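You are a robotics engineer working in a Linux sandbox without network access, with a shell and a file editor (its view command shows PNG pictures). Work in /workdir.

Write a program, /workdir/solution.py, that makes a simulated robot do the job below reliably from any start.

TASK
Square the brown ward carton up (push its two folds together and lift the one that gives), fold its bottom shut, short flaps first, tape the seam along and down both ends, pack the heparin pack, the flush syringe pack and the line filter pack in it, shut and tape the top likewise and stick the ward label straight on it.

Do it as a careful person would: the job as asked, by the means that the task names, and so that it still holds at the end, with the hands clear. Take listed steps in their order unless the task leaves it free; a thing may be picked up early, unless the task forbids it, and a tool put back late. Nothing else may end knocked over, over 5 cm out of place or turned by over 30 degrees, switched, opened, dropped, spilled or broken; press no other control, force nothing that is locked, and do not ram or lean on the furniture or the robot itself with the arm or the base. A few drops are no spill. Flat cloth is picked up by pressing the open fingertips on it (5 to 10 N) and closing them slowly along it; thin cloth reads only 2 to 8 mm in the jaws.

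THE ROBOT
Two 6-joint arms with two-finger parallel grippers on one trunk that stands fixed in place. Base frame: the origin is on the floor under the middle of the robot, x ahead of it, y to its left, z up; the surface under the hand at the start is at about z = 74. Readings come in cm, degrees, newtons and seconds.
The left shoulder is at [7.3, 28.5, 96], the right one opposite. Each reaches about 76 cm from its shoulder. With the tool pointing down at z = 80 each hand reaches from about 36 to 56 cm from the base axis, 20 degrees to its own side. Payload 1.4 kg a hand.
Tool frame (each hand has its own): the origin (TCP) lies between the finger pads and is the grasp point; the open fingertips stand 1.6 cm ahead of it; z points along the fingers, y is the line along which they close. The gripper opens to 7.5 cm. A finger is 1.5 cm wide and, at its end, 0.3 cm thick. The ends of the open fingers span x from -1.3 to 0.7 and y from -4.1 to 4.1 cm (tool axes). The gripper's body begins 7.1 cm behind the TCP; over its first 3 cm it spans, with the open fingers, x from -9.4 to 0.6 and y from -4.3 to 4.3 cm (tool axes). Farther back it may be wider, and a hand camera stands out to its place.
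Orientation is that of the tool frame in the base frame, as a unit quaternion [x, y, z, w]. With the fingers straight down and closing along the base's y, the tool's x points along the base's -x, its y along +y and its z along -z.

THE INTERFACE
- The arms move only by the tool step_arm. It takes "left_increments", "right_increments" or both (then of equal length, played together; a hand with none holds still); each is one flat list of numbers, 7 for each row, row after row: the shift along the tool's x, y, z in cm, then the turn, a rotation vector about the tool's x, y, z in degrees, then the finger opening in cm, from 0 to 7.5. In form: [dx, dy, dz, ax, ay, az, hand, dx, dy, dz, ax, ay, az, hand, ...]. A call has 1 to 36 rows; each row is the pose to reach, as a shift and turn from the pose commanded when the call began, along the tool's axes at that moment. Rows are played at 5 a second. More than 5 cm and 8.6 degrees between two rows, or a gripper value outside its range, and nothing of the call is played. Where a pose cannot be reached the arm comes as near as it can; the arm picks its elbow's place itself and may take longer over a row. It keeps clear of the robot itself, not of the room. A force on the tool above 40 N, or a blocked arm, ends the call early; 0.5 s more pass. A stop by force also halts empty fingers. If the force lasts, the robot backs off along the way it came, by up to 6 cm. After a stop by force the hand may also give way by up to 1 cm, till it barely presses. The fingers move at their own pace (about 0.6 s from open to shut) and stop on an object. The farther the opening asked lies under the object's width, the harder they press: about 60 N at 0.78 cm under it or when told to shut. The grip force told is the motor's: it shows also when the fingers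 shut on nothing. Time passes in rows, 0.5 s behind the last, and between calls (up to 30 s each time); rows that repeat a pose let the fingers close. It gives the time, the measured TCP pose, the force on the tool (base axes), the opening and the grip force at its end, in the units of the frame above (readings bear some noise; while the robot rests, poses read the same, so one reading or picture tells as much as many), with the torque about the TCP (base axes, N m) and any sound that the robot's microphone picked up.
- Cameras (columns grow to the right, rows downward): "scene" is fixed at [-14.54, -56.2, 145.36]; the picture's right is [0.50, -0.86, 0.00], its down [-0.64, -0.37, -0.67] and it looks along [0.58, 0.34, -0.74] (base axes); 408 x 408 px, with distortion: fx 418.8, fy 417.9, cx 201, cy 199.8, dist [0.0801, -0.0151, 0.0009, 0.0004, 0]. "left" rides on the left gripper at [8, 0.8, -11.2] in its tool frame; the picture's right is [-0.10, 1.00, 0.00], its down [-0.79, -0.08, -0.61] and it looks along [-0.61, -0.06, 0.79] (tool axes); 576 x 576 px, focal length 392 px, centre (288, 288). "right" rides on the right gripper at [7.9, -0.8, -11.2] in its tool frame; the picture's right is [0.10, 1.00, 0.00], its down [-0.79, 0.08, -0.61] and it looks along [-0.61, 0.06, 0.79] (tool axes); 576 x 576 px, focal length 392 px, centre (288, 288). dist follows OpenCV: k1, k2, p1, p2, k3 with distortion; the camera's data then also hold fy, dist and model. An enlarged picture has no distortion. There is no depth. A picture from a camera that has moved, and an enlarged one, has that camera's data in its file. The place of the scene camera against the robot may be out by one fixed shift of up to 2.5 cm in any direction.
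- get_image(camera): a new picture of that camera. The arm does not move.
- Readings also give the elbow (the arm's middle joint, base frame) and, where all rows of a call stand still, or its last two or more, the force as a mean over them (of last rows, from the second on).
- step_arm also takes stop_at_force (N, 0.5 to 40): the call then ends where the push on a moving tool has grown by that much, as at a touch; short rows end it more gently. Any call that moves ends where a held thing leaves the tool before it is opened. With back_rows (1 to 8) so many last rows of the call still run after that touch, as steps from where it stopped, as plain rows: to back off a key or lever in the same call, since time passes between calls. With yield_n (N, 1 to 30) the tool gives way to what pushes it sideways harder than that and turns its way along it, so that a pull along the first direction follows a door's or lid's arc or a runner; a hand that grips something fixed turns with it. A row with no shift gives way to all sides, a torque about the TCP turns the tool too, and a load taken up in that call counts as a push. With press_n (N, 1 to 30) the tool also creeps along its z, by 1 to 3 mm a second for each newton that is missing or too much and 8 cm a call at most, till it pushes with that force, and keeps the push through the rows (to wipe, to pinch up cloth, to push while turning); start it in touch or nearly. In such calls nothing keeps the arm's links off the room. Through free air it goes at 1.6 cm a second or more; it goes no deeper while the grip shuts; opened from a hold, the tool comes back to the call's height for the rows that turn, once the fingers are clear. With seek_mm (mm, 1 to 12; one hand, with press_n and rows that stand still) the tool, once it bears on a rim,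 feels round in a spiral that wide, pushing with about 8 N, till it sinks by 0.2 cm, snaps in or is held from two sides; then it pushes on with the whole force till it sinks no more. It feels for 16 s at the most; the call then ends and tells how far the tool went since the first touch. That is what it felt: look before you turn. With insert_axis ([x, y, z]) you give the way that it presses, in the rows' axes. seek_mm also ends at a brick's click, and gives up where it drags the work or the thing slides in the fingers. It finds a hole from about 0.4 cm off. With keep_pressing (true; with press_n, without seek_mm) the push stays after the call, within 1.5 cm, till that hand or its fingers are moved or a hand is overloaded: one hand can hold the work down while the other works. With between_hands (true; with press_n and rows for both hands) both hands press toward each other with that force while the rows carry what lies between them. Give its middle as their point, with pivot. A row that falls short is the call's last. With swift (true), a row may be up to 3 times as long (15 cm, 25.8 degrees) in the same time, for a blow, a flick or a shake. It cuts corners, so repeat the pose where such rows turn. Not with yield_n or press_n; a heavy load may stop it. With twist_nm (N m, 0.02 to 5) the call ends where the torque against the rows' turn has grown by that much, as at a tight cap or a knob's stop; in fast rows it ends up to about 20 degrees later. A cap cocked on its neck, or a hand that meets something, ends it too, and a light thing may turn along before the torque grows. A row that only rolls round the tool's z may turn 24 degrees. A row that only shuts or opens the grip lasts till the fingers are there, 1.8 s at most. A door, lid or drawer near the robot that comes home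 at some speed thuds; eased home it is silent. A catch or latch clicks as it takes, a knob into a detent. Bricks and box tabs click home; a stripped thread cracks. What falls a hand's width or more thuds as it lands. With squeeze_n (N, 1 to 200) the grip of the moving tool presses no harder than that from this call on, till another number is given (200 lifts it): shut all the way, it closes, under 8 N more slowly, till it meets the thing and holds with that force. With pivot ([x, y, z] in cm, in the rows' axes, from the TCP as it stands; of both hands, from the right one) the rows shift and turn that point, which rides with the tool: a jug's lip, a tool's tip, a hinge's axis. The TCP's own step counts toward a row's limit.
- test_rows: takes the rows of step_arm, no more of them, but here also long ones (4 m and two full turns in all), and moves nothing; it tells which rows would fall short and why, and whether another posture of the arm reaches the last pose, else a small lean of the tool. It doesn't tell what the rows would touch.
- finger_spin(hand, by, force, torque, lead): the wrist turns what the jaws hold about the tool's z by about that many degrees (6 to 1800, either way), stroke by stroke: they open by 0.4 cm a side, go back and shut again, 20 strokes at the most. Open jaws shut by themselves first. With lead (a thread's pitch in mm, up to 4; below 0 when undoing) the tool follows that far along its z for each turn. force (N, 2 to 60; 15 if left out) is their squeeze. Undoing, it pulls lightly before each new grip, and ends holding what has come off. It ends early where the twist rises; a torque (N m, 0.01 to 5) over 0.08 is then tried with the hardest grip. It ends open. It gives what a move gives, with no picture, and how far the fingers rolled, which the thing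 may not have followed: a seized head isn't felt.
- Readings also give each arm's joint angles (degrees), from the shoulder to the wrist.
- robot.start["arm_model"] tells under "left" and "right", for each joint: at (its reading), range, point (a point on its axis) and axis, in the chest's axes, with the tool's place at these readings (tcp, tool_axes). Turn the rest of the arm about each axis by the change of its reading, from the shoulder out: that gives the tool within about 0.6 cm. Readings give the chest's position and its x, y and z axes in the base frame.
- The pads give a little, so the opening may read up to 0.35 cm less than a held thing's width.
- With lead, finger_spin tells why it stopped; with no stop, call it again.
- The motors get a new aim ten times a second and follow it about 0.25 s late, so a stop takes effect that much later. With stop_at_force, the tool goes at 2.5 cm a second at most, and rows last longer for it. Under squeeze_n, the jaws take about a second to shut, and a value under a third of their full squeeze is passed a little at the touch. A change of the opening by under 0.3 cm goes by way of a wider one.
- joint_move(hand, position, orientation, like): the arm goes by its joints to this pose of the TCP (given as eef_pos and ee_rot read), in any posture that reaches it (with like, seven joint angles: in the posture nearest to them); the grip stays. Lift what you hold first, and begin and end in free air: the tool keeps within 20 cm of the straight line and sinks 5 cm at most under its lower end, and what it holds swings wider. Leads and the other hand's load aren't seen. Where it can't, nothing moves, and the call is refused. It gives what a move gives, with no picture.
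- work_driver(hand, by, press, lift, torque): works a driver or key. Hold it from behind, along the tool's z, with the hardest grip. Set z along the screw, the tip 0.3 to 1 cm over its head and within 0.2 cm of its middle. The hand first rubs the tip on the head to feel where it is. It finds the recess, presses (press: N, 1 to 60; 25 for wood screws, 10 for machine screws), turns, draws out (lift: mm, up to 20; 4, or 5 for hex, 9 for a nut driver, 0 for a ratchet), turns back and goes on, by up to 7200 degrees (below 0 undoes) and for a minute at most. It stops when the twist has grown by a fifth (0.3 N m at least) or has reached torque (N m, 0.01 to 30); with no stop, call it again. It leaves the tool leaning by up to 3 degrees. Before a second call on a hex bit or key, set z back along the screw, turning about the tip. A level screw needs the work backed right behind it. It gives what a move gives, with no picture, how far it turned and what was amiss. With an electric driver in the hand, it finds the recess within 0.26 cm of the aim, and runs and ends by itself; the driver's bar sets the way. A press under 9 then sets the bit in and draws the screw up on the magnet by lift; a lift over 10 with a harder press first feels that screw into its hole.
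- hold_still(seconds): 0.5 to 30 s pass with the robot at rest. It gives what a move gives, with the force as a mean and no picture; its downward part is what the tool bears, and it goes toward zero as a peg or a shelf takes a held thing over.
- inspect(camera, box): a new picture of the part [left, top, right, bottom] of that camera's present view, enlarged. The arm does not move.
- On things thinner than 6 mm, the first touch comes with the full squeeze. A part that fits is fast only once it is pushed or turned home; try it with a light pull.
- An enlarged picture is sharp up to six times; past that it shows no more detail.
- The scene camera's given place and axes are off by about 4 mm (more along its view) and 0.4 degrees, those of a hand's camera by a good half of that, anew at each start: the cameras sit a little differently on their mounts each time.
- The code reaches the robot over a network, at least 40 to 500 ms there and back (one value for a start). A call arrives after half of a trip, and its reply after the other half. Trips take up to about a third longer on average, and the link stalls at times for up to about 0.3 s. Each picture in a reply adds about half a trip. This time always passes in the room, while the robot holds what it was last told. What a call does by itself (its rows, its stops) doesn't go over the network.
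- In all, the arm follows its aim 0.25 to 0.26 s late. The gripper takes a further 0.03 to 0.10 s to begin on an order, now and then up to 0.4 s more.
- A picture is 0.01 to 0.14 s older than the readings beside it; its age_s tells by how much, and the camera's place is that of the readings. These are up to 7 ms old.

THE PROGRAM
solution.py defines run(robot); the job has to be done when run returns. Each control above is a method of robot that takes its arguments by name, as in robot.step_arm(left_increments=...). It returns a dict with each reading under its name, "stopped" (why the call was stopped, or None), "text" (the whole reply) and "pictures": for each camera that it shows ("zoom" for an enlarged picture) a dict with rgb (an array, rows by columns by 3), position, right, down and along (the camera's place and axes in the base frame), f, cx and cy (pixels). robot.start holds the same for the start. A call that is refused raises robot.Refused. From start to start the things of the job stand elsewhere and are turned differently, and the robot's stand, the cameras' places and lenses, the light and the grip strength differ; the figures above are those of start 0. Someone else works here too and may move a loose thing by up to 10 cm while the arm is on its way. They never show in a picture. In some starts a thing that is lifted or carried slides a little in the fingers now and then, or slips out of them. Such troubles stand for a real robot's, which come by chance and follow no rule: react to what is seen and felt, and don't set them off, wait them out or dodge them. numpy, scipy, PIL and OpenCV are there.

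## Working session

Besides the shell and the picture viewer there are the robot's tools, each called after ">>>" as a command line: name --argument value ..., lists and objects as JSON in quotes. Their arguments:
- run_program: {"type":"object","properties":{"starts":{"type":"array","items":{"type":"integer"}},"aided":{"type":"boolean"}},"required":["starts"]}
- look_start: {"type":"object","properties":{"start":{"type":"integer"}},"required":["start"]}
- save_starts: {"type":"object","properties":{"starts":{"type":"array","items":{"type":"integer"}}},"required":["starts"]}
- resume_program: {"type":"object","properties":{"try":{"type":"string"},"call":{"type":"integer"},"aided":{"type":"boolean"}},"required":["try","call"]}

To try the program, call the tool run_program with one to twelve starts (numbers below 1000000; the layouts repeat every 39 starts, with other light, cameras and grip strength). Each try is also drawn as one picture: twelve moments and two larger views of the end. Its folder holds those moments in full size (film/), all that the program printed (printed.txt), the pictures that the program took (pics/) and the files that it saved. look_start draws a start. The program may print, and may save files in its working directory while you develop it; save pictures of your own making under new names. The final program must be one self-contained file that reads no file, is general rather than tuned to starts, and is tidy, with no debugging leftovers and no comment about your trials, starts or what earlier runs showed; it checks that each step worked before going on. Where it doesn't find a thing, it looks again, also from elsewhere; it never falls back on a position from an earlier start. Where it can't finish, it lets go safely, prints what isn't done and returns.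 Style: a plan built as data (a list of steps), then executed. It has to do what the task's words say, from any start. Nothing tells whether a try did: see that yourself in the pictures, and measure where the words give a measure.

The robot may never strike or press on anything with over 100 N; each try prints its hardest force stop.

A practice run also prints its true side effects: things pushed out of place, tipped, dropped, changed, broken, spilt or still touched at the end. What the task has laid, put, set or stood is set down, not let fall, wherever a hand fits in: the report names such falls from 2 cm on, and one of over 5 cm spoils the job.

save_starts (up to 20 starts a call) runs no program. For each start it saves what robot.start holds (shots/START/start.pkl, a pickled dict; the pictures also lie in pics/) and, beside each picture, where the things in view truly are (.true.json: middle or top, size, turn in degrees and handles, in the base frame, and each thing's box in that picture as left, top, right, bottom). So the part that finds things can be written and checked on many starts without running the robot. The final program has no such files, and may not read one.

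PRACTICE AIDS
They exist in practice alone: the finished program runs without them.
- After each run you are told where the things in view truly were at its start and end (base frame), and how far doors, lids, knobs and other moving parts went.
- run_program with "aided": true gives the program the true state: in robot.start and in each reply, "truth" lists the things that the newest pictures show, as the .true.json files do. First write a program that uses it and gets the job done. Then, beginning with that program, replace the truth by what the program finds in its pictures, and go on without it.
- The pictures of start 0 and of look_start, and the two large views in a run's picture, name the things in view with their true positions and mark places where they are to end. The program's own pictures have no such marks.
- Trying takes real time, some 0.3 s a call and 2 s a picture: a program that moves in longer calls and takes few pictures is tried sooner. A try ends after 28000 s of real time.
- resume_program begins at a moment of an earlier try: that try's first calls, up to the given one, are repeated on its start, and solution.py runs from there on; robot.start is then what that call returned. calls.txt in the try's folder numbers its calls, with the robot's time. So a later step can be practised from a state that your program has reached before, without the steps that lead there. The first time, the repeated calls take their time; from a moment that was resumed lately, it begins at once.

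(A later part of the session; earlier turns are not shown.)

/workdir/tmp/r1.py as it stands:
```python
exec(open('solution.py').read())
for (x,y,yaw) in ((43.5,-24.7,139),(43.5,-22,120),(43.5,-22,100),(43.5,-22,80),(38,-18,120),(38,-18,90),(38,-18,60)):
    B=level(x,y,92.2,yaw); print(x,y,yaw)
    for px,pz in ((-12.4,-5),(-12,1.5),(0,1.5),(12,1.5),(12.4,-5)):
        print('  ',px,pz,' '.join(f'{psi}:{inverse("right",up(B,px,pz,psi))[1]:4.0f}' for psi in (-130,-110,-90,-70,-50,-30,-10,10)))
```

```bash
cd /workdir && cat src/e_things.py src/f_scene.py
```

```text
# ---------------------------------------------------------------- the things of the job, as (colour, box) parts about a foot on the table

PACKS = {'heparin pack': ('blue', (10, 5.2, 4.2)), 'flush syringe pack': ('green', (13, 4.6, 3.6)), 'line filter pack': ('red', (7.5, 5, 4))}
HUB = np.array([3.8, 0.8, 5.4])
SHAPES = {
    'flat carton': [('card', Box(Pose([0, 0, 0.2]), (36.7, 25.3, 0.3))),
                    ('card', Box(Pose([-7.45, 0, 1.1]), (21.8, 25.3, 0.3))),
                    ('card', Box(Pose([10.95, 0, 0.85], turn(Y * 2)), (14.8, 25.3, 0.3)))],
    'tape gun': [('red', Box(Pose([-9.5, -1.75, 2.9]), (11.6, 2.2, 3.0))),
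                 ('dark', Drum(Pose([14.15, -5, 2.9]), (2.4, 2.4, 5.2))),
                 ('tape', Box(level(11.0, -1.5, 2.9, -58), (6.6, 0.1, 4.8))),
                 ('tape', Drum(Pose(HUB - Z * 2.5), (10.5, 10.5, 4.8))),
                 ('red', Drum(Pose(HUB), (7, 7, 0.1)))],
    'ward label': [('dark', Box(Pose([0, 2.6, 3.7]), (11.6, 11.2, 7.4))),
                   ('white', Box(Pose([0, 0, 7.5]), (7.6, 11.4, 0.05)))],
    **{name: [('pack', Box(Pose(Z * size[2] / 2), size))] for name, (_, size) in PACKS.items()}}
BALLS = {name: np.vstack([box.balls() for _, box in parts]) for name, parts in SHAPES.items()}
MARKS = {'flat carton': ('card', 0.8), 'tape gun': ('red', HUB[2]), 'ward label': ('dark', 5),
         **{name: (colour, size[2] - 0.7) for name, (colour, size) in PACKS.items()}}


def foot(place):
    return level(place[0], place[1], TABLE, place[2])


def parts_of(name, place):
    """The parts of a thing that has this pose, or lies at this (x, y, yaw)."""
    frame = place if isinstance(place, Pose) else foot(place)
    return [(colour, type(box)(frame @ box.pose, box.size)) for colour, box in SHAPES[name]]


class Cover:
    """Scores how well parts cover the pixels of their colours."""

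    def __init__(self, views, colours, scale=4, screens=()):
        self.views, self.colours, self.scale = views, list(colours), scale
        self.evidence = [[view.evidence(colour, scale, screens) for colour in self.colours] for view in views]

    def sums(self, parts):
        """The evidence under the parts, and how many pixels that can be seen they cover."""
        total = area = 0
        corners = [box.corners() for _, box in parts]
        for view, evidence in zip(self.views, self.evidence):
            canvas = view.paint(corners, self.scale, [1 + self.colours.index(colour) for colour, _ in parts])
            left, top, width, height = cv2.boundingRect(canvas)
            window = np.s_[top:top + height, left:left + width]
            for k, layer in enumerate(evidence):
                under = layer[window][canvas[window] == k + 1]
                total, area = total + under.sum(), area + np.abs(under).sum()
        return total, area


def blobs(views, colour, height):
    """The middles and areas (cm2) of the patches of a colour, taken to lie at this height over the table."""
    found = []
    for view in views:
        mask = cv2.morphologyEx(np.uint8(view.colour[colour] * view.open > 0.5), cv2.MORPH_OPEN, np.ones((2, 2)))
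        _, _, stats, middles = cv2.connectedComponentsWithStats(mask)
        for pixels, middle in zip(stats[1:, 4], middles[1:]):
            if pixels > 12:
                here, right, down = view.ground([middle, middle + [1, 0], middle + [0, 1]], TABLE + height)
                found.append((here, pixels * abs(cross(right - here, down - here)[2])))
    return sorted(found, key=lambda blob: -blob[1])


def search(views, name, allowed, guess=None, screens=()):
    """The place (x, y, yaw) at which a thing explains the pictures best, and the share of its pixels that agree."""
    colour, height = MARKS[name]
    least = {'card': 60, 'dark': 15}.get(colour, 12 if name == 'tape gun' else 0.4)
    seeds = []
    for spot, area in blobs(views, colour, height):
        if area > least and allowed(spot) and all(np.linalg.norm(spot - seed) > 3 for seed in seeds):
            seeds.append(spot)
    anchor = HUB[:2] if name == 'tape gun' else np.zeros(2)
    cover = Cover(views, {colour for colour, _ in SHAPES[name]}, 2 if name in PACKS else 4, screens)

    def placed(values):
        return np.r_[values[:2] - turn(Z * values[2])[:2, :2] @ anchor, values[2]]

    def score(values):
        return cover.sums(parts_of(name, placed(values)))[0]

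    period = 360 if name in ('tape gun', 'ward label') else 180
    starts = [(*seed[:2], yaw) for seed in seeds[:5] for yaw in range(0, period, 30)]
    tries = sorted((climb(score, start, (2.5, 2.5, 15), 1) for start in starts), key=lambda pair: -pair[0])[:6]
    starts = [values for _, values in tries] + ([] if guess is None else [np.r_[level(*guess[:2], 0, guess[2]).at(*anchor, 0)[:2], guess[2]]])
    best = None
    for total, values in (climb(score, start, (1.2, 1.2, 8), 3) for start in starts):
        parts = parts_of(name, placed(values))
        share = 0.5 + 0.5 * total / max(1, cover.sums(parts)[1])
        if name in PACKS:
            bands = [(view.colour[colour] * view.paint([parts[0][1].corners()])).sum() for view in views]
            total *= min(1, sum(bands) / (0.04 * max(total, 1) * 4))
        if total > 30 and allowed(values) and (best is None or total * share ** 4 > best[0]):
            best = total * share ** 4, placed(values), share
    return best and best[1:]


# ---------------------------------------------------------------- the table and what stands on it for good

CELL = 0.5
GRID = np.stack(np.meshgrid(np.arange(-30, 110, CELL), np.arange(-100, 70, CELL), [TABLE], indexing='ij'), axis=-1)[:, :, 0]


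def floor_plan(views):
    """For each cell of the table's plane: whether any view shows bare table there, and whether any shows white."""
    bare, white = np.zeros((2, *GRID.shape[:2]), np.float32)
    for view in views:
        pixels = view.project(GRID)
        near = (view.eye.local(GRID)[..., 2] > 5) & (np.linalg.norm(GRID - view.camera.p, axis=2) < 80)
        for plan, colour in ((bare, 'table'), (white, 'white')):
            np.maximum(plan, sample(view.colour[colour] * view.open, pixels) * near, out=plan)
    bare = cv2.morphologyEx(np.uint8(bare > 0.6), cv2.MORPH_OPEN, np.ones((5, 5)))
    _, patches, stats, _ = cv2.connectedComponentsWithStats(bare)
    bare = (stats[patches, 4] * CELL ** 2 > 80) & (patches > 0)
    return bare, (white > 0.5) & ~bare


class Desk:
    """The table's frame (x away from the robot, y to the left), its edges, the walls behind and to the left, and the leaflet."""

    def __init__(self, views, carton):
        bare, white = floor_plan(views)
        cells = GRID[bare]
        rim = GRID[bare & (cv2.dilate(np.uint8(white), np.ones((5, 5))) > 0)]

        def straight(yaw):
            return sum((rim @ axis > np.percentile(cells @ axis, 99.8) - 1.5).sum() for axis in (heading(yaw), heading(yaw + 90)))

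        self.yaw = max(np.arange(-50, 51) + bearing(carton), key=straight)
        self.frame = level(0, 0, TABLE, self.yaw)
        (self.front, _, _), (self.back, self.left, _) = np.percentile(self.frame.local(cells), (0.1, 99.9), axis=0)
        self.boxes = {'left wall': Box(self.frame @ Pose([0, self.left + 21, 50]), (400, 40, 100)),
                      'back wall': Box(self.frame @ Pose([self.back + 21, 0, 50]), (40, 400, 100)),
                      'leaflet': self.leaflet(np.float32(white) - bare, self.frame.local([*carton[:2], 0]))}

    def margin(self, points):
        """How far the points lie inside the table's edges."""
        x, y, _ = np.moveaxis(self.frame.local(points), -1, 0)
        return np.min([x - self.front, self.back - x, self.left - y], axis=0)

    def leaflet(self, whiteness, carton):
        """It stands like a tent behind the carton: a straight white foot with bare table before it and beside it."""
        spots = np.stack(np.meshgrid(*[np.arange(-26, 26.1, CELL)] * 2, [0], indexing='ij'), axis=-1)[:, :, 0]
        depth, side, _ = np.moveaxis(self.frame.local(GRID), 2, 0)
        possible = (depth < self.back - 8) & (depth > carton[0] + 10) & (abs(side - carton[1]) < 28)
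        yaws, scores = np.arange(-24, 25, 3) + self.yaw, []
        for yaw in yaws:
            x, y, _ = np.moveaxis(spots @ turn(Z * yaw), 2, 0)
            kernel = np.where(abs(y) < 21, np.sign(x) * (abs(x) < 3), -1.0 * ((x > 0) & (x < 5) & (abs(y) < 25)))
            scores.append(cv2.filter2D(whiteness, -1, kernel / np.abs(kernel).sum()) * possible)
        k, i, j = np.unravel_index(np.argmax(scores), np.shape(scores))
        return Box(level(*GRID[i, j], yaws[k]) @ Pose(ZERO, turn(Y * 20)) @ Pose([8, 0, 10]), (16, 43, 37))


# ---------------------------------------------------------------- the carton once it stands

WALLS = {'near': (0, 11, 15, 0), 'inner': (90, 7.5, 22, 0.4), 'far': (180, 11, 15, 0), 'outer': (270, 7.5, 22, 0.4)}
FLAP, CARD = 7.5, 0.35
ON_FLAPS, ON_BOTTOM = 17.8, 10.8


class Carton:
    """Its frame lies on the upper rim, with x toward the end near the left arm and y toward the robot.

    The values are x, y, yaw, how far it is out of square, and how far the four upper flaps are folded in."""

    def __init__(self, values, height):
        self.values, self.height = np.array(values, float), height
        self.frame = level(values[0], values[1], TABLE + height, values[2])
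        self.folds = dict(zip(WALLS, self.values[4:]))

    def folded(self, **folds):
        return Carton([*self.values[:4], *{**self.folds, **folds}.values()], self.height)

    def hinge(self, wall):
        """A frame on the wall's upper hinge, with x outward."""
        yaw, distance, _, rise = WALLS[wall]
        to_middle, outward = (self.values[3], 0) if rise else (0, self.values[3])
        return self.frame @ level(*heading(yaw + to_middle)[:2] * distance, rise, yaw + outward)

    def flap(self, wall, fold=None):
        """The same frame turned with the flap, which runs along z."""
        return self.hinge(wall) @ Pose(ZERO, turn(Y * -(self.folds[wall] if fold is None else fold)))

    def boxes(self):
        boxes = {}
        for wall, (_, _, width, rise) in WALLS.items():
            tall = self.height + rise
            boxes['carton %s wall' % wall] = Box(self.hinge(wall) @ Pose(Z * -tall / 2), (CARD, width + 0.2, tall))
            boxes['carton %s flap' % wall] = Box(self.flap(wall) @ Pose(Z * (FLAP / 2 - 0.1)), (CARD, width - 0.6, FLAP))
        return boxes

    def parts(self):
        return [('card', box) for box in self.boxes().values()]


# ---------------------------------------------------------------- keeping track of things

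POSTS = [('right', -68, 19, 98, 98, 0), ('left', -32, 34, 106, 70, 0), ('right', -25, 21, 100, 92, 25), ('right', 15, 26, 104, 78, -25),
         ('right', 12, 32, 110, 62, 0), ('right', -55, 24, 103, 80, 0), ('left', -52, 34, 107, 70, 20), ('left', -60, 26, 102, 86, -20)]
MORE_POSTS = [('left', -15, 27, 104, 76, 0), ('left', 5, 27, 104, 76, 0), ('left', 25, 27, 104, 76, 0), ('left', -30, 26, 100, 92, 0),
              ('left', -40, 42, 106, 62, 0), ('right', -90, 22, 100, 90, 0), ('right', -40, 30, 104, 76, 0), ('right', 0, 40, 104, 66, 0)]


class Scene(Eyes):
    def __init__(self, robot):
        super().__init__(robot)
        self.places, self.desk, self.carton = {}, None, None

    def put(self, name, place):
        """Notes where a thing lies on the table; None, if it no longer does."""
        self.places.pop(name, None)
        self.things = {key: box for key, box in self.things.items() if not key.startswith(name)}
        if place is not None:
            self.places[name] = np.array(place, float)
            self.things.update({'%s %d' % (name, k): box for k, (_, box) in enumerate(parts_of(name, place))})

    def stand(self, carton):
        self.carton = carton
        self.things = {key: box for key, box in self.things.items() if not key.startswith('carton')}
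        if carton:
            self.things.update(carton.boxes())

    def look(self, *hands):
        views = super().look(*hands)
        for view in views if self.desk else ():
            view.ignore(self.desk.boxes.values())
        return views

    def screens(self):
        return list(self.carton.boxes().values()) if self.carton else []

    def spot(self, views, name):
        """Looks for a thing in the pictures, on this job's part of the table."""
        def allowed(point):
            point = [point[0], point[1], TABLE]
            near = name not in self.places or np.hypot(*(self.places[name][:2] - point[:2])) < 26
            return near and self.desk.margin(point) > -2 and (name not in PACKS or self.desk.frame.local(point)[1] > self.desk.border + 15)

        found = search(views, name, allowed, self.places.get(name), self.screens())
        if not found or found[1] < (0.8 if name in PACKS else 0.68):
            return None
        period = 360 if name in ('tape gun', 'ward label') else 180
        usual = self.places[name][2] if name in self.places else self.desk.yaw + 90
        return np.r_[found[0][:2], usual + wrap(found[0][2] - usual, period)]

    def refine(self, views, fresh):
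        """Fits all things to the pictures, starting from these fresh places. False, if the pictures do not bear those out."""
        guess = {**self.places, **fresh}

        def model(values):
            return [part for name, place in zip(guess, values.reshape(-1, 3)) for part in parts_of(name, place)]

        spread = [(3, 3, 10) if name in fresh else (1, 1, 3) for name in guess]
        fit = Fit(views, model, np.ravel(list(guess.values())), np.ravel(spread), self.calibration, screens=self.screens())
        places, doubts = (dict(zip(guess, numbers.reshape(-1, 3))) for numbers in (fit.values, fit.doubt))
        for name in fresh:
            others = [box for other in places if other != name for _, box in parts_of(other, places[other]) if type(box) is Box]
            count, share = agreement(views, parts_of(name, places[name]), self.screens() + others)
            if count < 12 or share < 0.45 or doubts[name][2] > 5:
                return False
        self.learn(fit)
        for name, place in places.items():
            self.put(name, place)
        return True

    def survey(self):
        self.things, views = {'what may stand on the table': Box(Pose([50, 0, 80]), (200, 200, 12))}, []
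        for hand, *numbers in POSTS:
            self.travel(hand, post(hand, *numbers), 0)
            views += self.look(hand)
        more = list(MORE_POSTS)
        while not self.map_table(views):
            free = [(hand, *numbers) for hand, *numbers in more if self.gauge(hand)([post(hand, *numbers)])[0] > 1.5]
            if not free:
                raise Trouble('could not find: ' + ', '.join(name for name in SHAPES if name not in self.places))
            for hand, *numbers in free[:2]:
                more.remove((hand, *numbers))
                self.travel(hand, post(hand, *numbers))
                views += Eyes.look(self, hand)

    def map_table(self, views):
        """Finds the table and all the things in the pictures; True, if none is missing."""
        found = search(views, 'flat carton', lambda point: True)
        if not found:
            return False
        fit = Fit(views, lambda place: parts_of('flat carton', place), found[0], (5, 5, 10), self.calibration, (40, 28, 18, 10, 6, 4, 3))
        self.desk, self.places = Desk(views, fit.values), {}
        self.things.update(self.desk.boxes)
        views = [copy(view) for view in views]
        for view in views:
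            view.ignore(self.desk.boxes.values())
        fresh = {'flat carton': np.r_[fit.values[:2], self.desk.yaw + 90 + wrap(fit.values[2] - self.desk.yaw - 90, 180)]}
        for name in list(SHAPES)[1:]:
            fresh[name] = self.spot(views, name)
            if fresh[name] is None:
                self.places = {name: place for name, place in fresh.items() if place is not None}
                return False
            if name == 'tape gun':
                self.desk.border = self.desk.frame.local(carried(foot(fresh[name]), BALLS[name])[:, :3])[:, 1].min() - 7
        self.things = {**self.desk.boxes, 'other work': Box(self.desk.frame @ Pose([60, self.desk.border - 30, 0]), (200, 60, 18))}
        return self.refine(views, fresh)

    def middle(self, name):
        return foot(self.places[name]).at(Z * MARKS[name][1])

    def locate(self, name, hand, views=()):
        """Finds a thing anew: in these pictures, else by looking for it from farther and farther off. Returns how far it has moved."""
        before, views = self.places[name], list(views)
        for eye, distance in [(None, 0)] * bool(views) + [(hand, 34), (hand, 50), (OTHER[hand], 50), (hand, 62), (OTHER[hand], 62)]:
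            if eye:
                if eye != hand:
                    self.rest(hand)
                views += self.watch(eye, self.middle(name), distance + 10 * (name == 'flat carton'))
                if eye != hand:
                    self.rest(eye)
            place = self.spot(views[-2:], name)
            if place is not None and self.refine(views[-2:], {name: place}):
                return max(np.hypot(*(self.places[name] - before)[:2]), abs(self.places[name][2] - before[2]) / 6)
        raise Trouble('the %s is nowhere to be seen' % name)
```

```bash
cd /workdir && cat src/g_slide.py src/h_square.py dev/harness.py dev/r1.py dev/mk.sh
```

```text
# ---------------------------------------------------------------- sliding things over the table under a fingertip

STEPS = [(i, j) for i in (-1, 0, 1) for j in (-1, 0, 1) if i or j]
SHIFTS = np.stack(np.meshgrid(*[np.arange(-33, 33.1, 1.5)] * 2, [0], indexing='ij'), axis=-1)[:, :, 0]
PRESS_SPOTS = {'flat carton': [(x, y, 1.1) for x in (-8, 0, 9) for y in (-4, 4)], 'tape gun': [HUB + heading(a) * 2.4 for a in range(0, 360, 90)],
               **{name: [Z * size[2]] for name, (_, size) in PACKS.items()}}


class Slider(Scene):
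    def slide_way(self, name, accept):
        """The frames along the easiest way to a place that is accepted."""
        start = foot(self.places[name])
        balls, obstacles = carried(start, BALLS[name]), Obstacles({**self.things, 'crossbar': TRUNK['crossbar']}, (name,))
        gaps = np.array([obstacles.gaps((balls + np.insert(row, 3, 0, axis=1)[:, None]).reshape(-1, 4)).min(axis=0).reshape(len(row), -1).min(axis=1)
                         for row in SHIFTS])
        spots = start.p + SHIFTS
        reach = np.min([np.linalg.norm(spots - shoulder(hand) * [1, 1, 0] - Z * TABLE, axis=2) for hand in SIDE], axis=0)
        toll = 1 + 12 * ramp(gaps, 2.5, 0) + 200 * ramp(gaps, 0, -4) + 500 * ((self.desk.margin(spots) < 4) | (reach > 69))
        cost, home = np.full(gaps.shape, np.inf), (len(gaps) // 2,) * 2
        cost[home] = 0
        for _ in range(70):
            around = np.pad(cost, 1, constant_values=np.inf)
            cost = np.min([cost] + [np.roll(around, step, (0, 1))[1:-1, 1:-1] + toll * np.hypot(*step) for step in STEPS], axis=0)
        for cell in zip(*np.unravel_index(np.argsort(cost, axis=None), cost.shape)):
            if cost[cell] < 450 and (gaps[cell] > 1.5 or cell == home) and accept(start + SHIFTS[cell]):
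                cells = [cell]
                while cells[-1] != home:
                    cells.append(min((tuple(np.clip(np.add(cells[-1], step), 0, len(cost) - 1)) for step in STEPS), key=cost.__getitem__))
                shifts = np.array([SHIFTS[cell] for cell in cells[::-1]])
                shifts[1:-1] = (shifts[:-2] + shifts[1:-1] + shifts[2:]) / 3
                return [start + shift for shift in shifts]
        return None

    def slide_poses(self, frames, choice):
        spot, R = choice
        return [placing(frame.at(spot), frame.R @ frames[0].R.T @ R, TIP) for frame in frames]

    def slide_choice(self, name, frames, **options):
        """The hand, and its spot on the thing and its axes, that suit this way best; and the room they leave."""
        flat, results = name == 'flat carton', []
        keys = [frames[k] for k in sorted({0, len(frames) // 3, 2 * len(frames) // 3, len(frames) - 1})]
        for hand in SIDE:
            point = frames[len(frames) // 2].p
            if flat:
                ways = postures(hand, point, (-40, -20, 0, 20, 40), (55, 70)) + postures(hand, point, (0,), (90,), range(-90, 91, 30))
            else:
                ways = postures(hand, point, (-36, -18, 0, 18, 36), (24, 32, 42, 54, 66, 80, 95), (-90, -45, 0, 45, 90), 66)
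            choices = [(cost - 0.04 * (frames[-1].at(spot) - frames[0].at(spot)) @ frames[0].R @ unit(spot), (spot, R))
                       for cost, R in ways for spot in PRESS_SPOTS[name]]
            results.append((*self.best(hand, choices, lambda choice: [pose + Z * 0.5 for pose in self.slide_poses(keys, choice)], enough=1.8,
                                       opening=OPEN * flat, skip=(name, 'table'), other=arm_balls(OTHER[hand], REST[OTHER[hand]], 0), **options), hand))
        _, choice, room, _, hand = max(results, key=lambda result: result[0])
        return hand, choice, room

    def slide(self, name, frames, force):
        """Slides a thing along the frames and finds it anew. Stops short where no hand can follow."""
        hand, choice, room = self.slide_choice(name, frames)
        while room < 0.3 and len(frames) > 4:
            frames = frames[:len(frames) * 2 // 3]
            hand, choice, room = self.slide_choice(name, frames)
        if room < 0.1:
            raise Trouble('no hand gets at the ' + name)
        print('   slide', name, hand, frames[0].p[:2], frames[-1].p[:2], round(frames[-1].yaw - frames[0].yaw), 'room', round(room, 1))  #dev
        self.rest(OTHER[hand])
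        back = Z * 3 - choice[1][:, 2] * 3
        self.arrive(hand, self.slide_poses(frames, choice)[0] + back, OPEN * (name == 'flat carton'))
        seen = self.command[hand]
        if self.locate(name, hand, self.look(hand)) > 2.5:
            return
        found = foot(self.places[name])
        error = found.at(choice[0]) - frames[0].at(choice[0])
        poses = [pose + error * (1 - k / len(frames)) for k, pose in enumerate(self.slide_poses(frames, choice))]
        if self.command[hand].gap(seen)[0] > 3:
            self.travel(hand, poses[0] + back)
        self.move(hand, poses[0] + Z * 1.8, speed=2)
        self.settle(hand, tries=1)
        sink = self.touch(hand, poses[0] + Z * 0.8, -Z) - 0.8
        ahead = [ZERO] + [unit(b.p - a.p + 1e-6) for a, b in zip(poses, poses[1:])]
        self.move(hand, *[pushing(hand, pose - Z * sink, (way * 0.35 - Z) * force) for pose, way in zip(poses, ahead)], speed=1.2, spin=3, rows=2)
        self.move(hand, poses[-1] + Z * 1.5, poses[-1] + back, speed=1.5)
        self.put(name, (*frames[-1].p[:2], self.places[name][2] + wrap(frames[-1].yaw - frames[0].yaw)))
        self.locate(name, hand, self.look(hand))

    def shift_until(self, name, accept, force=7):
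        """Slides a thing until its place is accepted; accept(frame, slack) is asked with more slack for a place yet to be reached."""
        for _ in range(5):
            if accept(foot(self.places[name]), 0):
                return
            frames = self.slide_way(name, lambda frame: accept(frame, 1))
            if not frames:
                raise Trouble('there is no way to slide the ' + name)
            self.slide(name, frames, force)
        raise Trouble('the %s does not slide where it should' % name)


# ---------------------------------------------------------------- making room, and squaring the carton up

FOOTPRINT = np.vstack([Box(Pose(Z * 2), (25, 19, 4)).balls(),
                       [(x, 9.5 * cos(a), 12.5 + 9.5 * sin(a), 3) for x in (-9, -3, 3, 9) for a in range(0, 360, 30)]])
WORK_ROOM = np.array([(-17, 0, 8, 5), (-18, 0, 15, 6), (-18, 0, 22, 6), (-24, 7, 14, 7), (17, 0, 7, 4), (20, 0, 13, 6)], float)
LOWER_TIP = np.array([-0.3, -OPEN / 2, 1.6])
HOOK = axes(heading(-98, -48), x=heading(-8))
PIN = np.array([-3.5, -5, 1.1])


def hooking(flat, y, z):
    """The open left hand with its lower fingertip at the short bottom flap of the flat carton."""
    return flat @ placing(np.array([7, y, z]), HOOK, LOWER_TIP)


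def on_flap(bend):
    """The left hand on that flap, seen from the flap's wall: x along the wall from its crease, y toward the flap, z outward."""
    return Pose([3.5, 5.3, 0], turn(X * bend)) @ Pose([0, 6.5, 0], axes(heading(-98), x=X))


ALOFT = placing(np.array([44, -6, 107.0]), turn(Z * 50) @ turn(X * 10), on_flap(25).p)


def rolled(angle):
    return ALOFT @ Pose(ZERO, turn(Y * angle)) @ on_flap(np.interp(angle, (0, 90), (25, 12)))


def standing(site):
    """The left hand on the flap of the carton that stands at this site."""
    return site @ Pose([11, -7.5, 12.6], np.column_stack([Y, Z, X])) @ on_flap(26)


class Squarer(Slider):
    def packs_near(self, balls, margin=1.0):
        packs = [name for name in PACKS if name in self.places]
        return [name for name in packs if Obstacles({name: self.things[name + ' 0']}).nearest(balls)[0] < margin]

    def choose_site(self):
        """Where the carton is to stand: in good reach of both arms and clear of what stays."""
        fixed = Obstacles(self.things, ('pack', 'flat carton', 'gun'))
        gun = Obstacles({name: box for name, box in self.things.items() if 'gun' in name})

        def cost(place):
            site = foot(place)
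            body, ends = carried(site, FOOTPRINT), carried(site, WORK_ROOM)
            room = min(fixed.nearest(body)[0] - 1, fixed.nearest(ends)[0], gun.nearest(body)[0] - 1, self.desk.margin(body[:, :3]).min() + 2)
            left, right = np.hypot(*(site.at(X * 11) - shoulder('left'))[:2]), np.hypot(*(site.p - shoulder('right'))[:2])
            return (max(0, 2 - room) * 2 + max(0, left - 55) * 0.8 + max(0, 34 - right) * 0.8 + max(0, right - 38) * 0.6
                    + np.hypot(place[0] - 41, place[1] + 24) * 0.1 + abs(place[2] - 108) * 0.08 + len(self.packs_near(body)) * 0.3)

        self.site = np.array(min(product(np.arange(32, 49, 1.5), np.arange(-36, -5, 1.5), range(96, 127, 6)), key=cost), float)

    def hook_keys(self, flat):
        return [hooking(flat, 14.1, 1), hooking(flat, 8.2, 3.5), hooking(flat, 15, 9)]

    def choose_bench(self):
        """Where the flat carton has to lie for the left hand to get at its flap; it stays if it can."""
        here = self.places['flat carton']
        gauge = self.gauge('left', OPEN, ('pack', 'flat carton', 'table', 'arm'))
        if gauge(self.hook_keys(foot(here)))[0] > 0.9:
            return here
        fixed, best = Obstacles(self.things, ('pack', 'flat carton')), (np.inf, None)
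        for shift in sorted(product(range(-10, 19, 2), range(-20, 21, 2), range(-64, 33, 8)), key=lambda s: np.hypot(s[0], s[1]) + abs(s[2]) * 0.4):
            cost, flat = (np.hypot(*shift[:2]) + abs(shift[2]) * 0.4) * 0.1, foot(here + shift)
            if cost > best[0]:
                break
            room = min(gauge(self.hook_keys(flat), 1)[0], self.desk.margin(flat.p) - 8)
            if room > 1:
                balls = carried(flat, BALLS['flat carton'])
                room = min(room, fixed.nearest(balls)[0] + 1)
                best = min(best, (cost + max(0, 2.2 - room) * 2 + 0.5 * len(self.packs_near(balls)), tuple(here + shift)))
        if best[1] is None:
            raise Trouble('there is no place to square the carton')
        return np.array(best[1])

    def make_room(self):
        self.choose_site()
        for _ in range(6):
            here, bench = foot(self.places['flat carton']), foot(self.choose_bench())
            frames = [here.toward(bench, share) for share in np.linspace(0, 1, 12)]
            moving = max(here.gap(bench)) > 0.1
            zones = [carried(foot(self.site), FOOTPRINT)] + [arm_balls('left', pose, OPEN) for pose in self.hook_keys(bench)]
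            zones += [carried(frame, BALLS['flat carton']) for frame in frames[5::2] if moving]
            print('   site', self.site, 'bench', bench.p[:2], round(bench.yaw), moving)  #dev
            if self.clear_packs(np.vstack(zones)):
                continue
            if not moving:
                return
            self.slide('flat carton', frames, 8)
        raise Trouble('the flat carton does not slide to where it can be squared')

    def clear_packs(self, zone):
        """Slides the packs out of the zone, and to where they can be fetched once the carton stands. True, if any had to move."""
        carton = Carton([*self.site, 0, 0, 0, 0, 0], ON_BOTTOM).boxes()

        def fit(name):
            def accept(frame, slack):
                return (Obstacles({name: parts_of(name, frame)[0][1]}).nearest(zone)[0] > 0.8 + 1.7 * slack
                        and self.slide_choice(name, [frame], extra=carton)[2] > 0.6 + 0.8 * slack)
            return accept

        amiss = [name for name in PACKS if not fit(name)(foot(self.places[name]), 0)]
        for name in sorted(amiss, key=lambda name: -self.desk.frame.local(self.middle(name))[1]):
            self.shift_until(name, fit(name))
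        return bool(amiss)

    def pinch_flap(self, height):
        """The right hand pins the carton while the left one hooks its flap up and pinches it. True, if it holds one flap."""
        self.rest('right')
        self.arrive('left', hooking(foot(self.places['flat carton']), 17, 8), OPEN)
        if self.locate('flat carton', 'left', self.look('left')) > 1.5:
            self.make_room()
            self.rest('right')
            self.arrive('left', hooking(foot(self.places['flat carton']), 17, 8), OPEN)
            self.locate('flat carton', 'left', self.look('left'))
        flat = foot(self.places['flat carton'])
        self.travel('left', hooking(flat, 16, 7), OPEN)
        choices = [(cost + abs(x) * 0.05, placing(flat.at(PIN + X * x), R, TIP)) for x in (0, -3, 2)
                   for cost, R in postures('right', flat.at(PIN), (-30, 0, 30), (60, 75, 90, 100), range(-90, 91, 45), 90)]
        hands = np.vstack([arm_balls('left', pose, OPEN) for pose in self.hook_keys(flat)])
        pin = self.choose('right', choices, lambda pose: [pose, pose + Z * 4], opening=0, skip=('flat carton', 'table'), other=hands)
        self.arrive('right', pin + Z * 4, 0)
        self.move('right', pin + Z, pushing('right', pin, -Z * 12), speed=1)
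        self.move('left', hooking(flat, 14.2, 1.2), speed=2)
        self.settle('left', tries=1)
        floor = -self.touch('left', hooking(flat, 14.2, 0), -Z, LOWER_TIP)
        self.move('left', hooking(flat, 14.2, floor + 1.5), hooking(flat, 14.2, floor + height), speed=0.8)
        self.settle('left', within=0.05, tries=3)
        self.move('left', hooking(flat, 11.9, floor + height), speed=0.5)
        truth('hooked', 'floor', round(floor, 2), flat.local(self.pose('left').at(LOWER_TIP)) - Z * floor)  #dev
        self.move('left', *[hooking(flat, 5.3 + r * cos(a), floor + height + r * sin(a)) for a, r in ((8, 6.5), (20, 6), (35, 5.2), (48, 4.4))], speed=0.4)
        start = self.command['left']
        self.play({'left': [(start @ Pose(Y * -3.6 * k / 8), OPEN * (1 - k / 8)) for k in range(1, 9)]}, squeeze_n=20)
        width = self.grip('left', 0)
        peek(self, 'pinched', round(width, 2))  #dev
        if not 0.1 < width < 0.52:
            self.move('left', self.command['left'], self.command['left'] @ Pose(Z * -7), opening=3, speed=1.5, rows=3)
        self.move('right', pin + Z * 3, pin + Z * 7)
        return width

    def square(self):
        height = 0.38
        for _ in range(5):
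            width = self.pinch_flap(height)
            if 0.1 < width < 0.52:
                break
            height += 0.15 if width > 0.5 else -0.1 if height > 0.25 else 0.35
        else:
            raise Trouble('the flap of the flat carton could not be pinched')
        flat = foot(self.places['flat carton'])
        self.rest('right')
        self.put('flat carton', None)
        under = max(0, 19 - flat.at(-18.5, 12.6, 0)[0])
        lifted = self.command['left'].turned(flat.R[:, 1] * -14, flat.at(X * -18.5)) + flat.R[:, 0] * min(12, under / cos(flat.yaw))
        self.move('left', self.command['left'].turned(flat.R[:, 1] * -14, flat.at(X * -18.5)), lifted, lifted + Z * 8, speed=1.5, spin=3)
        self.move('left', rolled(0), speed=2, spin=4)
        peek(self, 'aloft', ALOFT.at(7.5, 0, 0), ALOFT.at(-11, 0, 0))  #dev
        stop = placing(ALOFT.at(-18, 3, 0), pointing(30, 50), TIP)
        self.travel('right', stop + Z * 6, 0)
        self.move('right', stop, speed=1.5)
        for angles in ((20, 45, 70, 90), (135, 135), (75,)):
            self.move('left', *map(rolled, angles), spin=5)
            peek(self, 'rolled', angles[-1])  #dev
        self.move('right', stop + Z * 4, post('right', -30, 28, 110, 52))
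        self.rest('right')
        site = foot(self.site)
        over = standing(site) + (Z * 6 + site.R[:, 0] * 4)
        self.move('left', rolled(75).toward(over, 0.5) + Z * 4, over, speed=2, spin=5)
        peek(self, 'hanging', site.at(11, 0, 12.6), site.at(-11, 0, 12.6))  #dev
        self.move('left', standing(site) + Z * 1.5, standing(site) - Z * 0.3, speed=1)
        peek(self, 'down')  #dev
        self.play({'left': [(self.command['left'], opening) for opening in (1, 1, 1.6, 1.6, 2.5, 2.5, 4, 4)]})
        self.move('left', self.command['left'] @ Pose(Z * -6))
        self.stand(Carton([*self.site, 0, 0, 0, 0, 0], ON_FLAPS))
        peek(self, 'stands')  #dev


# ---- development harness
import pickle, base64, time, traceback
from copy import deepcopy
np.set_printoptions(precision=2, suppress=True, linewidth=190)
KNOWN = ['t:', 'chest', 'stops so far', 'stopped in'] + [h + k for h in SIDE for k in ('_eef', '_ee_rot', '_ft_', '_gripper_w', '_finger_f', '_joint a', '_elbow', '_mean f', ' joints allow')]
LOG = dict(n=0, T={}, fresh=[], views=[], step='')
def note(r):
    if r.get('truth') is not None: LOG['fresh'] = []
    for t in r.get('truth') or []:
        k = t['name'].replace('brown ward carton ', ''); LOG['T'][k] = t; LOG['fresh'].append(k)
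_call, _look = Arms.call, Eyes.look
def call(self, name, **kw):
    LOG['n'] += 1; r = _call(self, name, **kw); note(r); LOG['last'] = r
    if name not in ('get_image', 'inspect'):
        extra = [l[:170] for l in r['text'].split('\n') if not any(l.startswith(p) for p in KNOWN)]
        if extra: print('  !', LOG['n'], extra)
    return r
def look(self, *hands):
    out = []
    for h in hands:
        out += _look(self, h); p = LOG['last']['pictures'][h]; P = self.read(h); O = self.pose(OTHER[h])
        LOG['views'].append(dict(n=LOG['n'], step=str(LOG['step']), job=(dict(self.places), self.carton and (self.carton.values, self.carton.height)), hand=h, pic={k: v for k, v in p.items() if k != 'rgb'}, read=(P.p, P.R), width=self.width(h), other=arm_balls(OTHER[h], O, self.width(OTHER[h])),
                                 cal=(self.calibration.offset.copy(), self.calibration.doubt.copy()), T=dict(LOG['T']), fresh=list(LOG['fresh']), tables=deepcopy(self.tables)))
    pickle.dump(LOG['views'], open('views.pkl', 'wb'))
    return out
Arms.call, Eyes.look = call, look
def truth(*tag):
    T = LOG['T']; c = T.get('brown ward carton', {}) if 'brown ward carton' in LOG['fresh'] else {}
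    print(f"#{LOG['n']}", *tag, *([c['centre'], c['yaw'], c['tilt']] if c else []), ' '.join(f"{''.join(w[0] for w in k.split())}={t['now']:.0f}" for k, t in sorted(T.items()) if 'now' in t and k in LOG['fresh'] and k != 'back wall' and (abs(t['now']) > .5)))

def peek(job, *tag, cams=('scene',)):
    seen = []
    for c in cams: job.call('get_image', camera=c); seen += LOG['fresh']
    LOG['fresh'] = seen; T = LOG['T']
    truth(*tag, *[f"{k[0]}{T[k]['centre']}" for k in ('left wall', 'right wall', 'back wall') if k in seen])
def check(job, *names):
    T = LOG['T']; out = []
    for n in names or job.places:
        try:
            if n == 'flat carton':
                a = np.array(T['left wall']['centre']); k = np.array(T['back wall']['centre']); p = np.array([*((a * 15 + k * 22) / 37)[:2], bearing(a - k)])
            else: t = T[{'tape gun': 'red tape gun'}.get(n, n)]; p = np.array([*t['centre'][:2], t['yaw']])
            d = job.places[n] - p; d[2] = wrap(d[2], 180); out.append(f'{n[:3]}{d.round(1)}')
        except KeyError: pass
    return ' '.join(out)
def snapshot(job, name):
    state = {k: v for k, v in job.__dict__.items() if k not in ('robot', 'reading')}
    def plain(o):
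        if isinstance(o, (Pose, Box, Desk, Carton, Calibration)): return ('@', type(o).__name__, plain(o.__dict__))
        if isinstance(o, dict): return {k: plain(v) for k, v in o.items()}
        return o
    pickle.dump((plain(state), LOG['T']), open(f"state_{LOG['n']:03d}_{name}.pkl", 'wb'))
def restore(job, blob):
    def rich(o):
        if isinstance(o, tuple) and len(o) == 3 and isinstance(o[0], str) and o[0] == '@':
            x = object.__new__(globals()[o[1]]); x.__dict__.update(rich(o[2])); return x
        if isinstance(o, dict): return {k: rich(v) for k, v in o.items()}
        return o
    state, LOG['T'] = pickle.loads(base64.b64decode(blob)); job.__dict__.update(rich(state))
RESUME = None
def drive(job, plan):
    note(job.robot.start); first = 0
    if RESUME: restore(job, RESUME[2]); LOG['n'] = RESUME[0]; first = RESUME[1]
    for k, (name, *args) in list(enumerate(plan))[first:]:
        LOG['step'] = name; t = time.time()
        try: getattr(job, name)(*args) if isinstance(name, str) else name(job, *args)
        except Trouble as e: print('TROUBLE', LOG['n'], name, str(e)[:300], [f'{f.name}:{f.lineno}' for f in traceback.extract_tb(e.__traceback__)][1:]); return
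        if isinstance(name, str): print(f"== {k} {name} #{LOG['n']} {time.time() - t:.0f}s", check(job) if name in ('survey',) else ''); snapshot(job, k + 1)
class Job(Squarer): pass
def views(job):
    for h,k in (('left',0),('right',0),('right',1)):
        job.watch(h,job.carton.frame.at(0,0,1),(38,46)[k],(70,40)[k])
    truth('seen')
STEPS_DEV=[('survey',),('make_room',),('square',),(views,)]
def run(robot): drive(Job(robot),STEPS_DEV)
#!/bin/bash
cd /workdir; cat src/*.py dev/harness.py "$@" > solution.py; python3 -m py_compile solution.py
```

```bash
cd /workdir && cat dev/dry.py dev/fake.py tmp/env.py tmp/vis.py tmp/sv1.py tmp/sv2.py tmp/mont.py tmp/last.sh
```

```text
"""kinematic dry run with the truth in place of vision: python3 dev/dry.py [-v] START..."""
import sys,pickle,io,contextlib,os
os.chdir('/workdir'); exec(open('solution.py').read())
LAY=pickle.load(open('tmp/lay.pkl','rb'))
class Fake:
    class Refused(Exception): pass
    def __init__(s,n):
        s.start=pickle.load(open(f'shots/{n}/start.pkl','rb')); s.n=0; s.msgs=[]
        s.P={h:forward(h,np.delete(s.start[h+'_joint angles'],2))[0] for h in SIDE}; s.g={h:7.5 for h in SIDE}
    def reply(s):
        r={'text':'t: 0 snap rip','stopped':None,'pictures':{}}
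        for h in SIDE: r.update({h+'_eef_pos':s.P[h].p,h+'_joint angles':np.insert(inverse(h,s.P[h])[0],2,0),h+'_gripper_width':s.g[h],h+'_ft_force':np.zeros(3),h+'_ft_torque':np.zeros(3)})
        return r
    def step_arm(s,**k):
        s.n+=1; rows={h:np.reshape(k[h+'_increments'],(-1,7)) for h in SIDE if h+'_increments' in k}; P0=dict(s.P); worst={}
        W=Obstacles({**TRUNK,**s.job.things,'table':Box(Pose([40,0,69]),(200,200,8))},('flat','carton','what may'))
        for i in range(len(next(iter(rows.values())))):
            for h,r in rows.items():
                P=P0[h]@Pose(r[i,:3],turn(r[i,3:6])); d,a=P.gap(s.P[h]); s.P[h]=P; s.g[h]=r[i,6]
                c={'reach':inverse(h,P)[1]/5-.3,'row':min(5-d,8.6-a)}
                B=s.job.balls(h,P,r[i,6]); tip=np.linalg.norm(B[:,:3]-P.p,axis=1)<2+r[i,6]/2
                g,n=W.nearest(B[~tip]); c[n]=g
                c['arm']=between(B,arm_balls(OTHER[h],s.P[OTHER[h]],s.g[OTHER[h]]))-2
                for n,v in c.items():
                    if v<min(0,worst.get((h,n),0)): worst[h,n]=v
        if worst:
            st=[f for f in traceback.extract_stack() if f.name not in('call','play','move','step_arm','travel','arrive')][-1]
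            s.msgs.append(f'{st.name}:{st.lineno} '+', '.join(f'{h[0]} {n} {v:.1f}' for (h,n),v in worst.items()))
        return s.reply()
    def other(s,**k): s.n+=1; return s.reply()
    get_image=inspect=hold_still=other
def peek(*a,**k): pass
truth=snapshot=peek
exec(open('dev/fake.py').read())
verbose='-v' in sys.argv
for n in [int(a) for a in sys.argv[1:] if a!='-v'] or [n for n in LAY if FULL(LAY[n])]:
    f=Fake(n); f.job=Dry(f); f.job.truth=LAY[n]; out=io.StringIO(); t=time.time(); LOG['n']=0
    with contextlib.redirect_stdout(sys.stdout if verbose else out): drive(f.job,STEPS_DEV)
    L=out.getvalue().splitlines(); keep=[l.strip()[:150] for l in L if 'TROUBLE' in l or (os.environ.get('SHOW') and any(w in l for w in os.environ['SHOW'].split(',')))]
    print(n,getattr(f.job,'site',''),f.n,f'{time.time()-t:.0f}s',sum('slide' in l for l in L),'|'.join(keep),'|'.join(dict.fromkeys(f.msgs))[:400],flush=True)
def FULL(T): return all(k in T for k in ('left wall','back wall','red tape gun','carton leaflet'))
class Dry(Job):
    def survey(s):
        T=s.truth; a=np.array(T['left wall']['centre']); k=np.array(T['back wall']['centre'])
        s.put('flat carton',[*((a*15+k*22)/37)[:2],bearing(a-k)])
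        for n in list(SHAPES)[1:]: t=T[{'tape gun':'red tape gun'}.get(n,n)]; s.put(n,[*t['centre'][:2],t['yaw']])
        D=s.desk=object.__new__(Desk); lf=T['carton leaflet']; D.yaw=-45 if lf['yaw']+90<-20 else 0; D.frame=level(0,0,TABLE,D.yaw)
        c=D.frame.local(s.middle('flat carton')); D.front,D.back,D.left=c[0]-20,c[0]+52,max(D.frame.local(s.middle(n))[1] for n in s.places)+11
        D.boxes={'left wall':Box(D.frame@Pose([0,D.left+21,50]),(400,40,100)),'back wall':Box(D.frame@Pose([D.back+21,0,50]),(40,400,100)),
                 'leaflet':Box(level(*lf['centre'][:2],TABLE,lf['yaw']+90)@Pose(X*-9.65,turn(Y*20))@Pose([8,0,10]),(16,43,37))}
        D.border=D.frame.local(carried(foot(s.places['tape gun']),BALLS['tape gun'])[:,:3])[:,1].min()-7
        s.things.update({**D.boxes,'other work':Box(D.frame@Pose([60,D.border-30,0]),(200,60,18))})
        s.rest('right','left')
    def look(s,*h): return [None]
    def locate(s,*a,**k): return 0
    def touch(s,hand,pose,way,at=TIP): s.move(hand,pose+way*.2); return 0
    def grip(s,hand,opening,squeeze=200):
        Job.grip(s,hand,opening,squeeze); f=traceback.extract_stack()[-2].name
        return {'pinch_flap':.25}.get(f,opening)
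INK=dict(table=(112,135,118),card=(170,125,80),tape=(190,120,40),red=(185,55,50),white=(215,208,200),dark=(35,38,42),pack=(215,208,200),green=(40,140,90),blue=(50,90,180))
def render(f,hand):
    s=SIDE[hand]; C=f.P[hand]@Pose([8,.8*s,-11.2],axes(unit([-.61,-.06*s,.79]),x=unit([-.10*s,1,0])))
    v=object.__new__(View); v.eye=C; v.focal=392.; v.centre=np.array([288.,288]); W=f.world; D=W.desk
    im=np.zeros((576,576,3),np.uint8); im[:]=(60,45,35)
    def draw(b,ink):
        o=v.outline(b.corners())
        if o is not None: cv2.fillConvexPoly(im,np.int32(np.clip(o,-2e4,2e4)*16),ink,cv2.LINE_AA,4)
    draw(Box(D.frame@Pose([(D.front+D.back)/2,D.left-80,-.05]),(D.back-D.front,160,.1)),INK['table'])
    for b in D.boxes.values(): draw(b,INK['white']) if b is not D.boxes['leaflet'] else draw(Box(b.pose@Pose([-8,0,4]),(.1,42,28)),INK['white'])
    J=f.job; places=J.places if J.desk and len(J.places)>=1 and 'other work' in J.things and LOG['step']!='survey' else W.places; parts=[]
    for n,p in places.items():
        parts+=[(q,0) for q in parts_of(n,p)]
        if n in PACKS: z=PACKS[n][1]; parts.append(((PACKS[n][0],Box(foot(p)@Pose([0,1.5,z[2]]),(z[0],1.5,.02))),-6))
    if J.carton: parts+=[(q,0) for q in J.carton.parts()]
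    if hasattr(J,'extra_parts'): parts+=[(q,-30) for q in J.extra_parts()]
    parts+=[(('dark',b),0) for b in TRUNK.values()]
    for k,((c,b),bias) in enumerate(sorted(parts,key=lambda q:-np.linalg.norm(q[0][1].pose.p-C.p)-q[1]+3*q[0][1].pose.p[2]*(q[0][0]!='card'))): draw(b,tuple(int(x*(1-.06*(k%3))) for x in INK[c]))
    return dict(rgb=im,position=C.p,right=C.R[:,0],down=C.R[:,1],along=C.R[:,2],f=392.,cx=288.,cy=288.)
if '-r' in sys.argv:
    sys.argv.remove('-r'); Truthful=Dry
    class Dry(Job):
        touch=Truthful.touch; grip=Truthful.grip
    def get_image(f,camera):
        if not hasattr(f,'world'):
            f.world=Truthful(f); f.world.truth=f.job.truth; f.world.rest=lambda *a:0; f.world.survey()
        r=f.other(); r['pictures']={camera:render(f,camera)}; return r
    Fake.get_image=get_image
import sys,pickle,os
os.chdir('/workdir')
import glob as _g
exec(''.join(open(f).read() for f in sorted(_g.glob('src/*.py'))))
np.set_printoptions(precision=2, suppress=True, linewidth=190)
exec(open('/workdir/tmp/env.py').read())
import glob,json
from PIL import Image
def load(run,sel=lambda d:True,fresh=False):
    D=pickle.load(open(run+'/views.pkl','rb')); fs=[f for f in sorted(glob.glob(run+'/pics/*.png')) if '/000_' not in f and ('left' in f or 'right' in f)][-len(D):]
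    for d,f in zip(D,fs): d['file']=f
    D=[d for d in D if sel(d)]; V=[]; tables={}; cal=Calibration()
    for d in D:
        h=d['hand']; fs=[d['file']]
        pic=dict(d['pic'],rgb=np.array(Image.open(fs[0]).convert('RGB')))
        if not fresh: cal=Calibration(); cal.offset,cal.doubt=d['cal']; tables=d['tables']
        v=View(pic,h,Pose(*d['read']),d['width'],d['other'],cal,tables); v.rec=d; v.T=d['T']; v.cal=cal; V.append(v)
    return V
COL=dict(table=(0,160,0),card=(200,140,60),white=(255,255,255),tape=(255,200,0),red=(255,0,0),green=(0,255,200),blue=(0,0,255))
def classes(v):
    im=np.zeros(v.rgb.shape)+90*(1-v.colour['dark'][...,None])
    for k,c in COL.items(): a=v.colour[k][...,None]; im=im*(1-a)+a*np.array(c)
    im[v.open<.5]=(120,0,120); return im.astype(np.uint8)
def overlay(v,parts,marks=True,col=(0,255,255)):
    im=v.rgb.copy()
    for c,b in parts:
        o=v.outline(b.corners())
        if o is not None: cv2.polylines(im,[np.int32(o*16)],True,col,1,cv2.LINE_AA,4)
    if marks:
        for m in edge_marks(v,parts,4): cv2.circle(im,(int(m[5]),int(m[6])),1,(255,0,0) if m[7]==0 else (0,0,255) if m[8] else (255,255,0),-1)
    return im
def sheet(ims,cols=4,size=300,out='tmp/m.png'):
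    ims=[cv2.resize(i,(size,size),interpolation=cv2.INTER_AREA) for i in ims]; ims+=[ims[0]*0]*(-len(ims)%cols)
    Image.fromarray(np.vstack([np.hstack(ims[k:k+cols]) for k in range(0,len(ims),cols)])).save(out)

def truthplace(T,name):
    if name=='flat carton':
        a=np.array(T['left wall']['centre']); k=np.array(T['back wall']['centre']); return np.array([*((a*15+k*22)/37)[:2],bearing(a-k)])
    t=T[{'tape gun':'red tape gun'}.get(name,name)]; return np.array([*t['centre'][:2],t['yaw']])
def miss(T,name,p):
    try: d=np.array(p)-truthplace(T,name)
    except KeyError: return None
    d[2]=wrap(d[2],360 if name in('tape gun','ward label') else 180); return d.round(1)
exec(open('/workdir/tmp/vis.py').read())
import time
class Off(Scene):
    def __init__(s,cal): s.places,s.desk,s.carton,s.things,s.calibration={},None,None,{},cal
    def take_stock(s,h): pass
for run in sys.argv[1:]:
    V=load(run,lambda d:d['step'] in('','survey'),fresh=True); T=V[-1].T; b=Off(V[0].cal); t=time.time()
    ok=b.map_table(V); D=b.desk
    print(run,ok,round(time.time()-t),np.round([D.yaw,D.front,D.back,D.left]),D.boxes['leaflet'].pose.p[:2],T['carton leaflet']['centre'][:2],*[f'{n[:3]}{miss(T,n,p)}' for n,p in b.places.items()])
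exec(open('/workdir/tmp/vis.py').read())
class Off(Scene):
    def __init__(s,cal): s.places,s.desk,s.carton,s.things,s.calibration={},None,None,{},cal
    def take_stock(s,h): pass
run=sys.argv[1]
V=load(run,lambda d:d['step'] in('','survey'),fresh=True); T=V[-1].T; b=Off(V[0].cal)
print(b.map_table(V),len(V)); D=b.desk; print(np.round([D.yaw,D.front,D.back,D.left]),D.boxes['leaflet'].pose.p[:2],*[f'{n[:3]}{miss(T,n,p)}' for n,p in b.places.items()])
for n in sys.argv[2].split(','):
    r=search(V,n,lambda p:True); print(n,r,r and miss(T,n,r[0]))
bare,white=floor_plan(V); im=np.dstack([white*255,bare*160+white*255,white*255]).astype(np.uint8)
for c,bx in [q for n,p in b.places.items() for q in parts_of(n,p)]+[(0,bx) for bx in D.boxes.values()]:
    o=cv2.convexHull(np.float32((bx.corners()[:,1::-1]-GRID[0,0,1::-1])/CELL)); cv2.polylines(im,[np.int32(o)],True,(255,0,0),1)
sheet([im[::-1,::-1].copy()]+[overlay(v,[q for n,p in b.places.items() for q in parts_of(n,p)],False) for v in V[:11]],4,300,sys.argv[3])
import sys
from PIL import Image, ImageDraw
def mont(files, out, cols=4, size=None, labels=None):
    ims=[Image.open(f).convert('RGB') for f in files]
    if size: ims=[i.resize((size,int(size*i.height/i.width)),Image.LANCZOS) for i in ims]
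    w=max(i.width for i in ims);h=max(i.height for i in ims)
    rows=(len(ims)+cols-1)//cols
    M=Image.new('RGB',(w*cols,h*rows))
    for k,i in enumerate(ims):
        d=ImageDraw.Draw(i); d.text((3,3),labels[k] if labels else '/'.join(files[k].split('/')[-3:]),fill=(255,255,0))
        M.paste(i,((k%cols)*w,(k//cols)*h))
    M.save(out)
if __name__=='__main__':
    mont(sys.argv[4:],sys.argv[1],int(sys.argv[2]),int(sys.argv[3]))
#!/bin/bash
# usage: last.sh cols size pattern...   montage of the newest run's pictures
cd /workdir; R=$(ls -d runs/* | sort -V | tail -1); c=$1; s=$2; shift 2; F=""
for p in "$@"; do F="$F $(ls $R/pics/$p.png 2>/dev/null | grep -v /000_)"; done
python3 tmp/mont.py tmp/m.png $c $s $F
```

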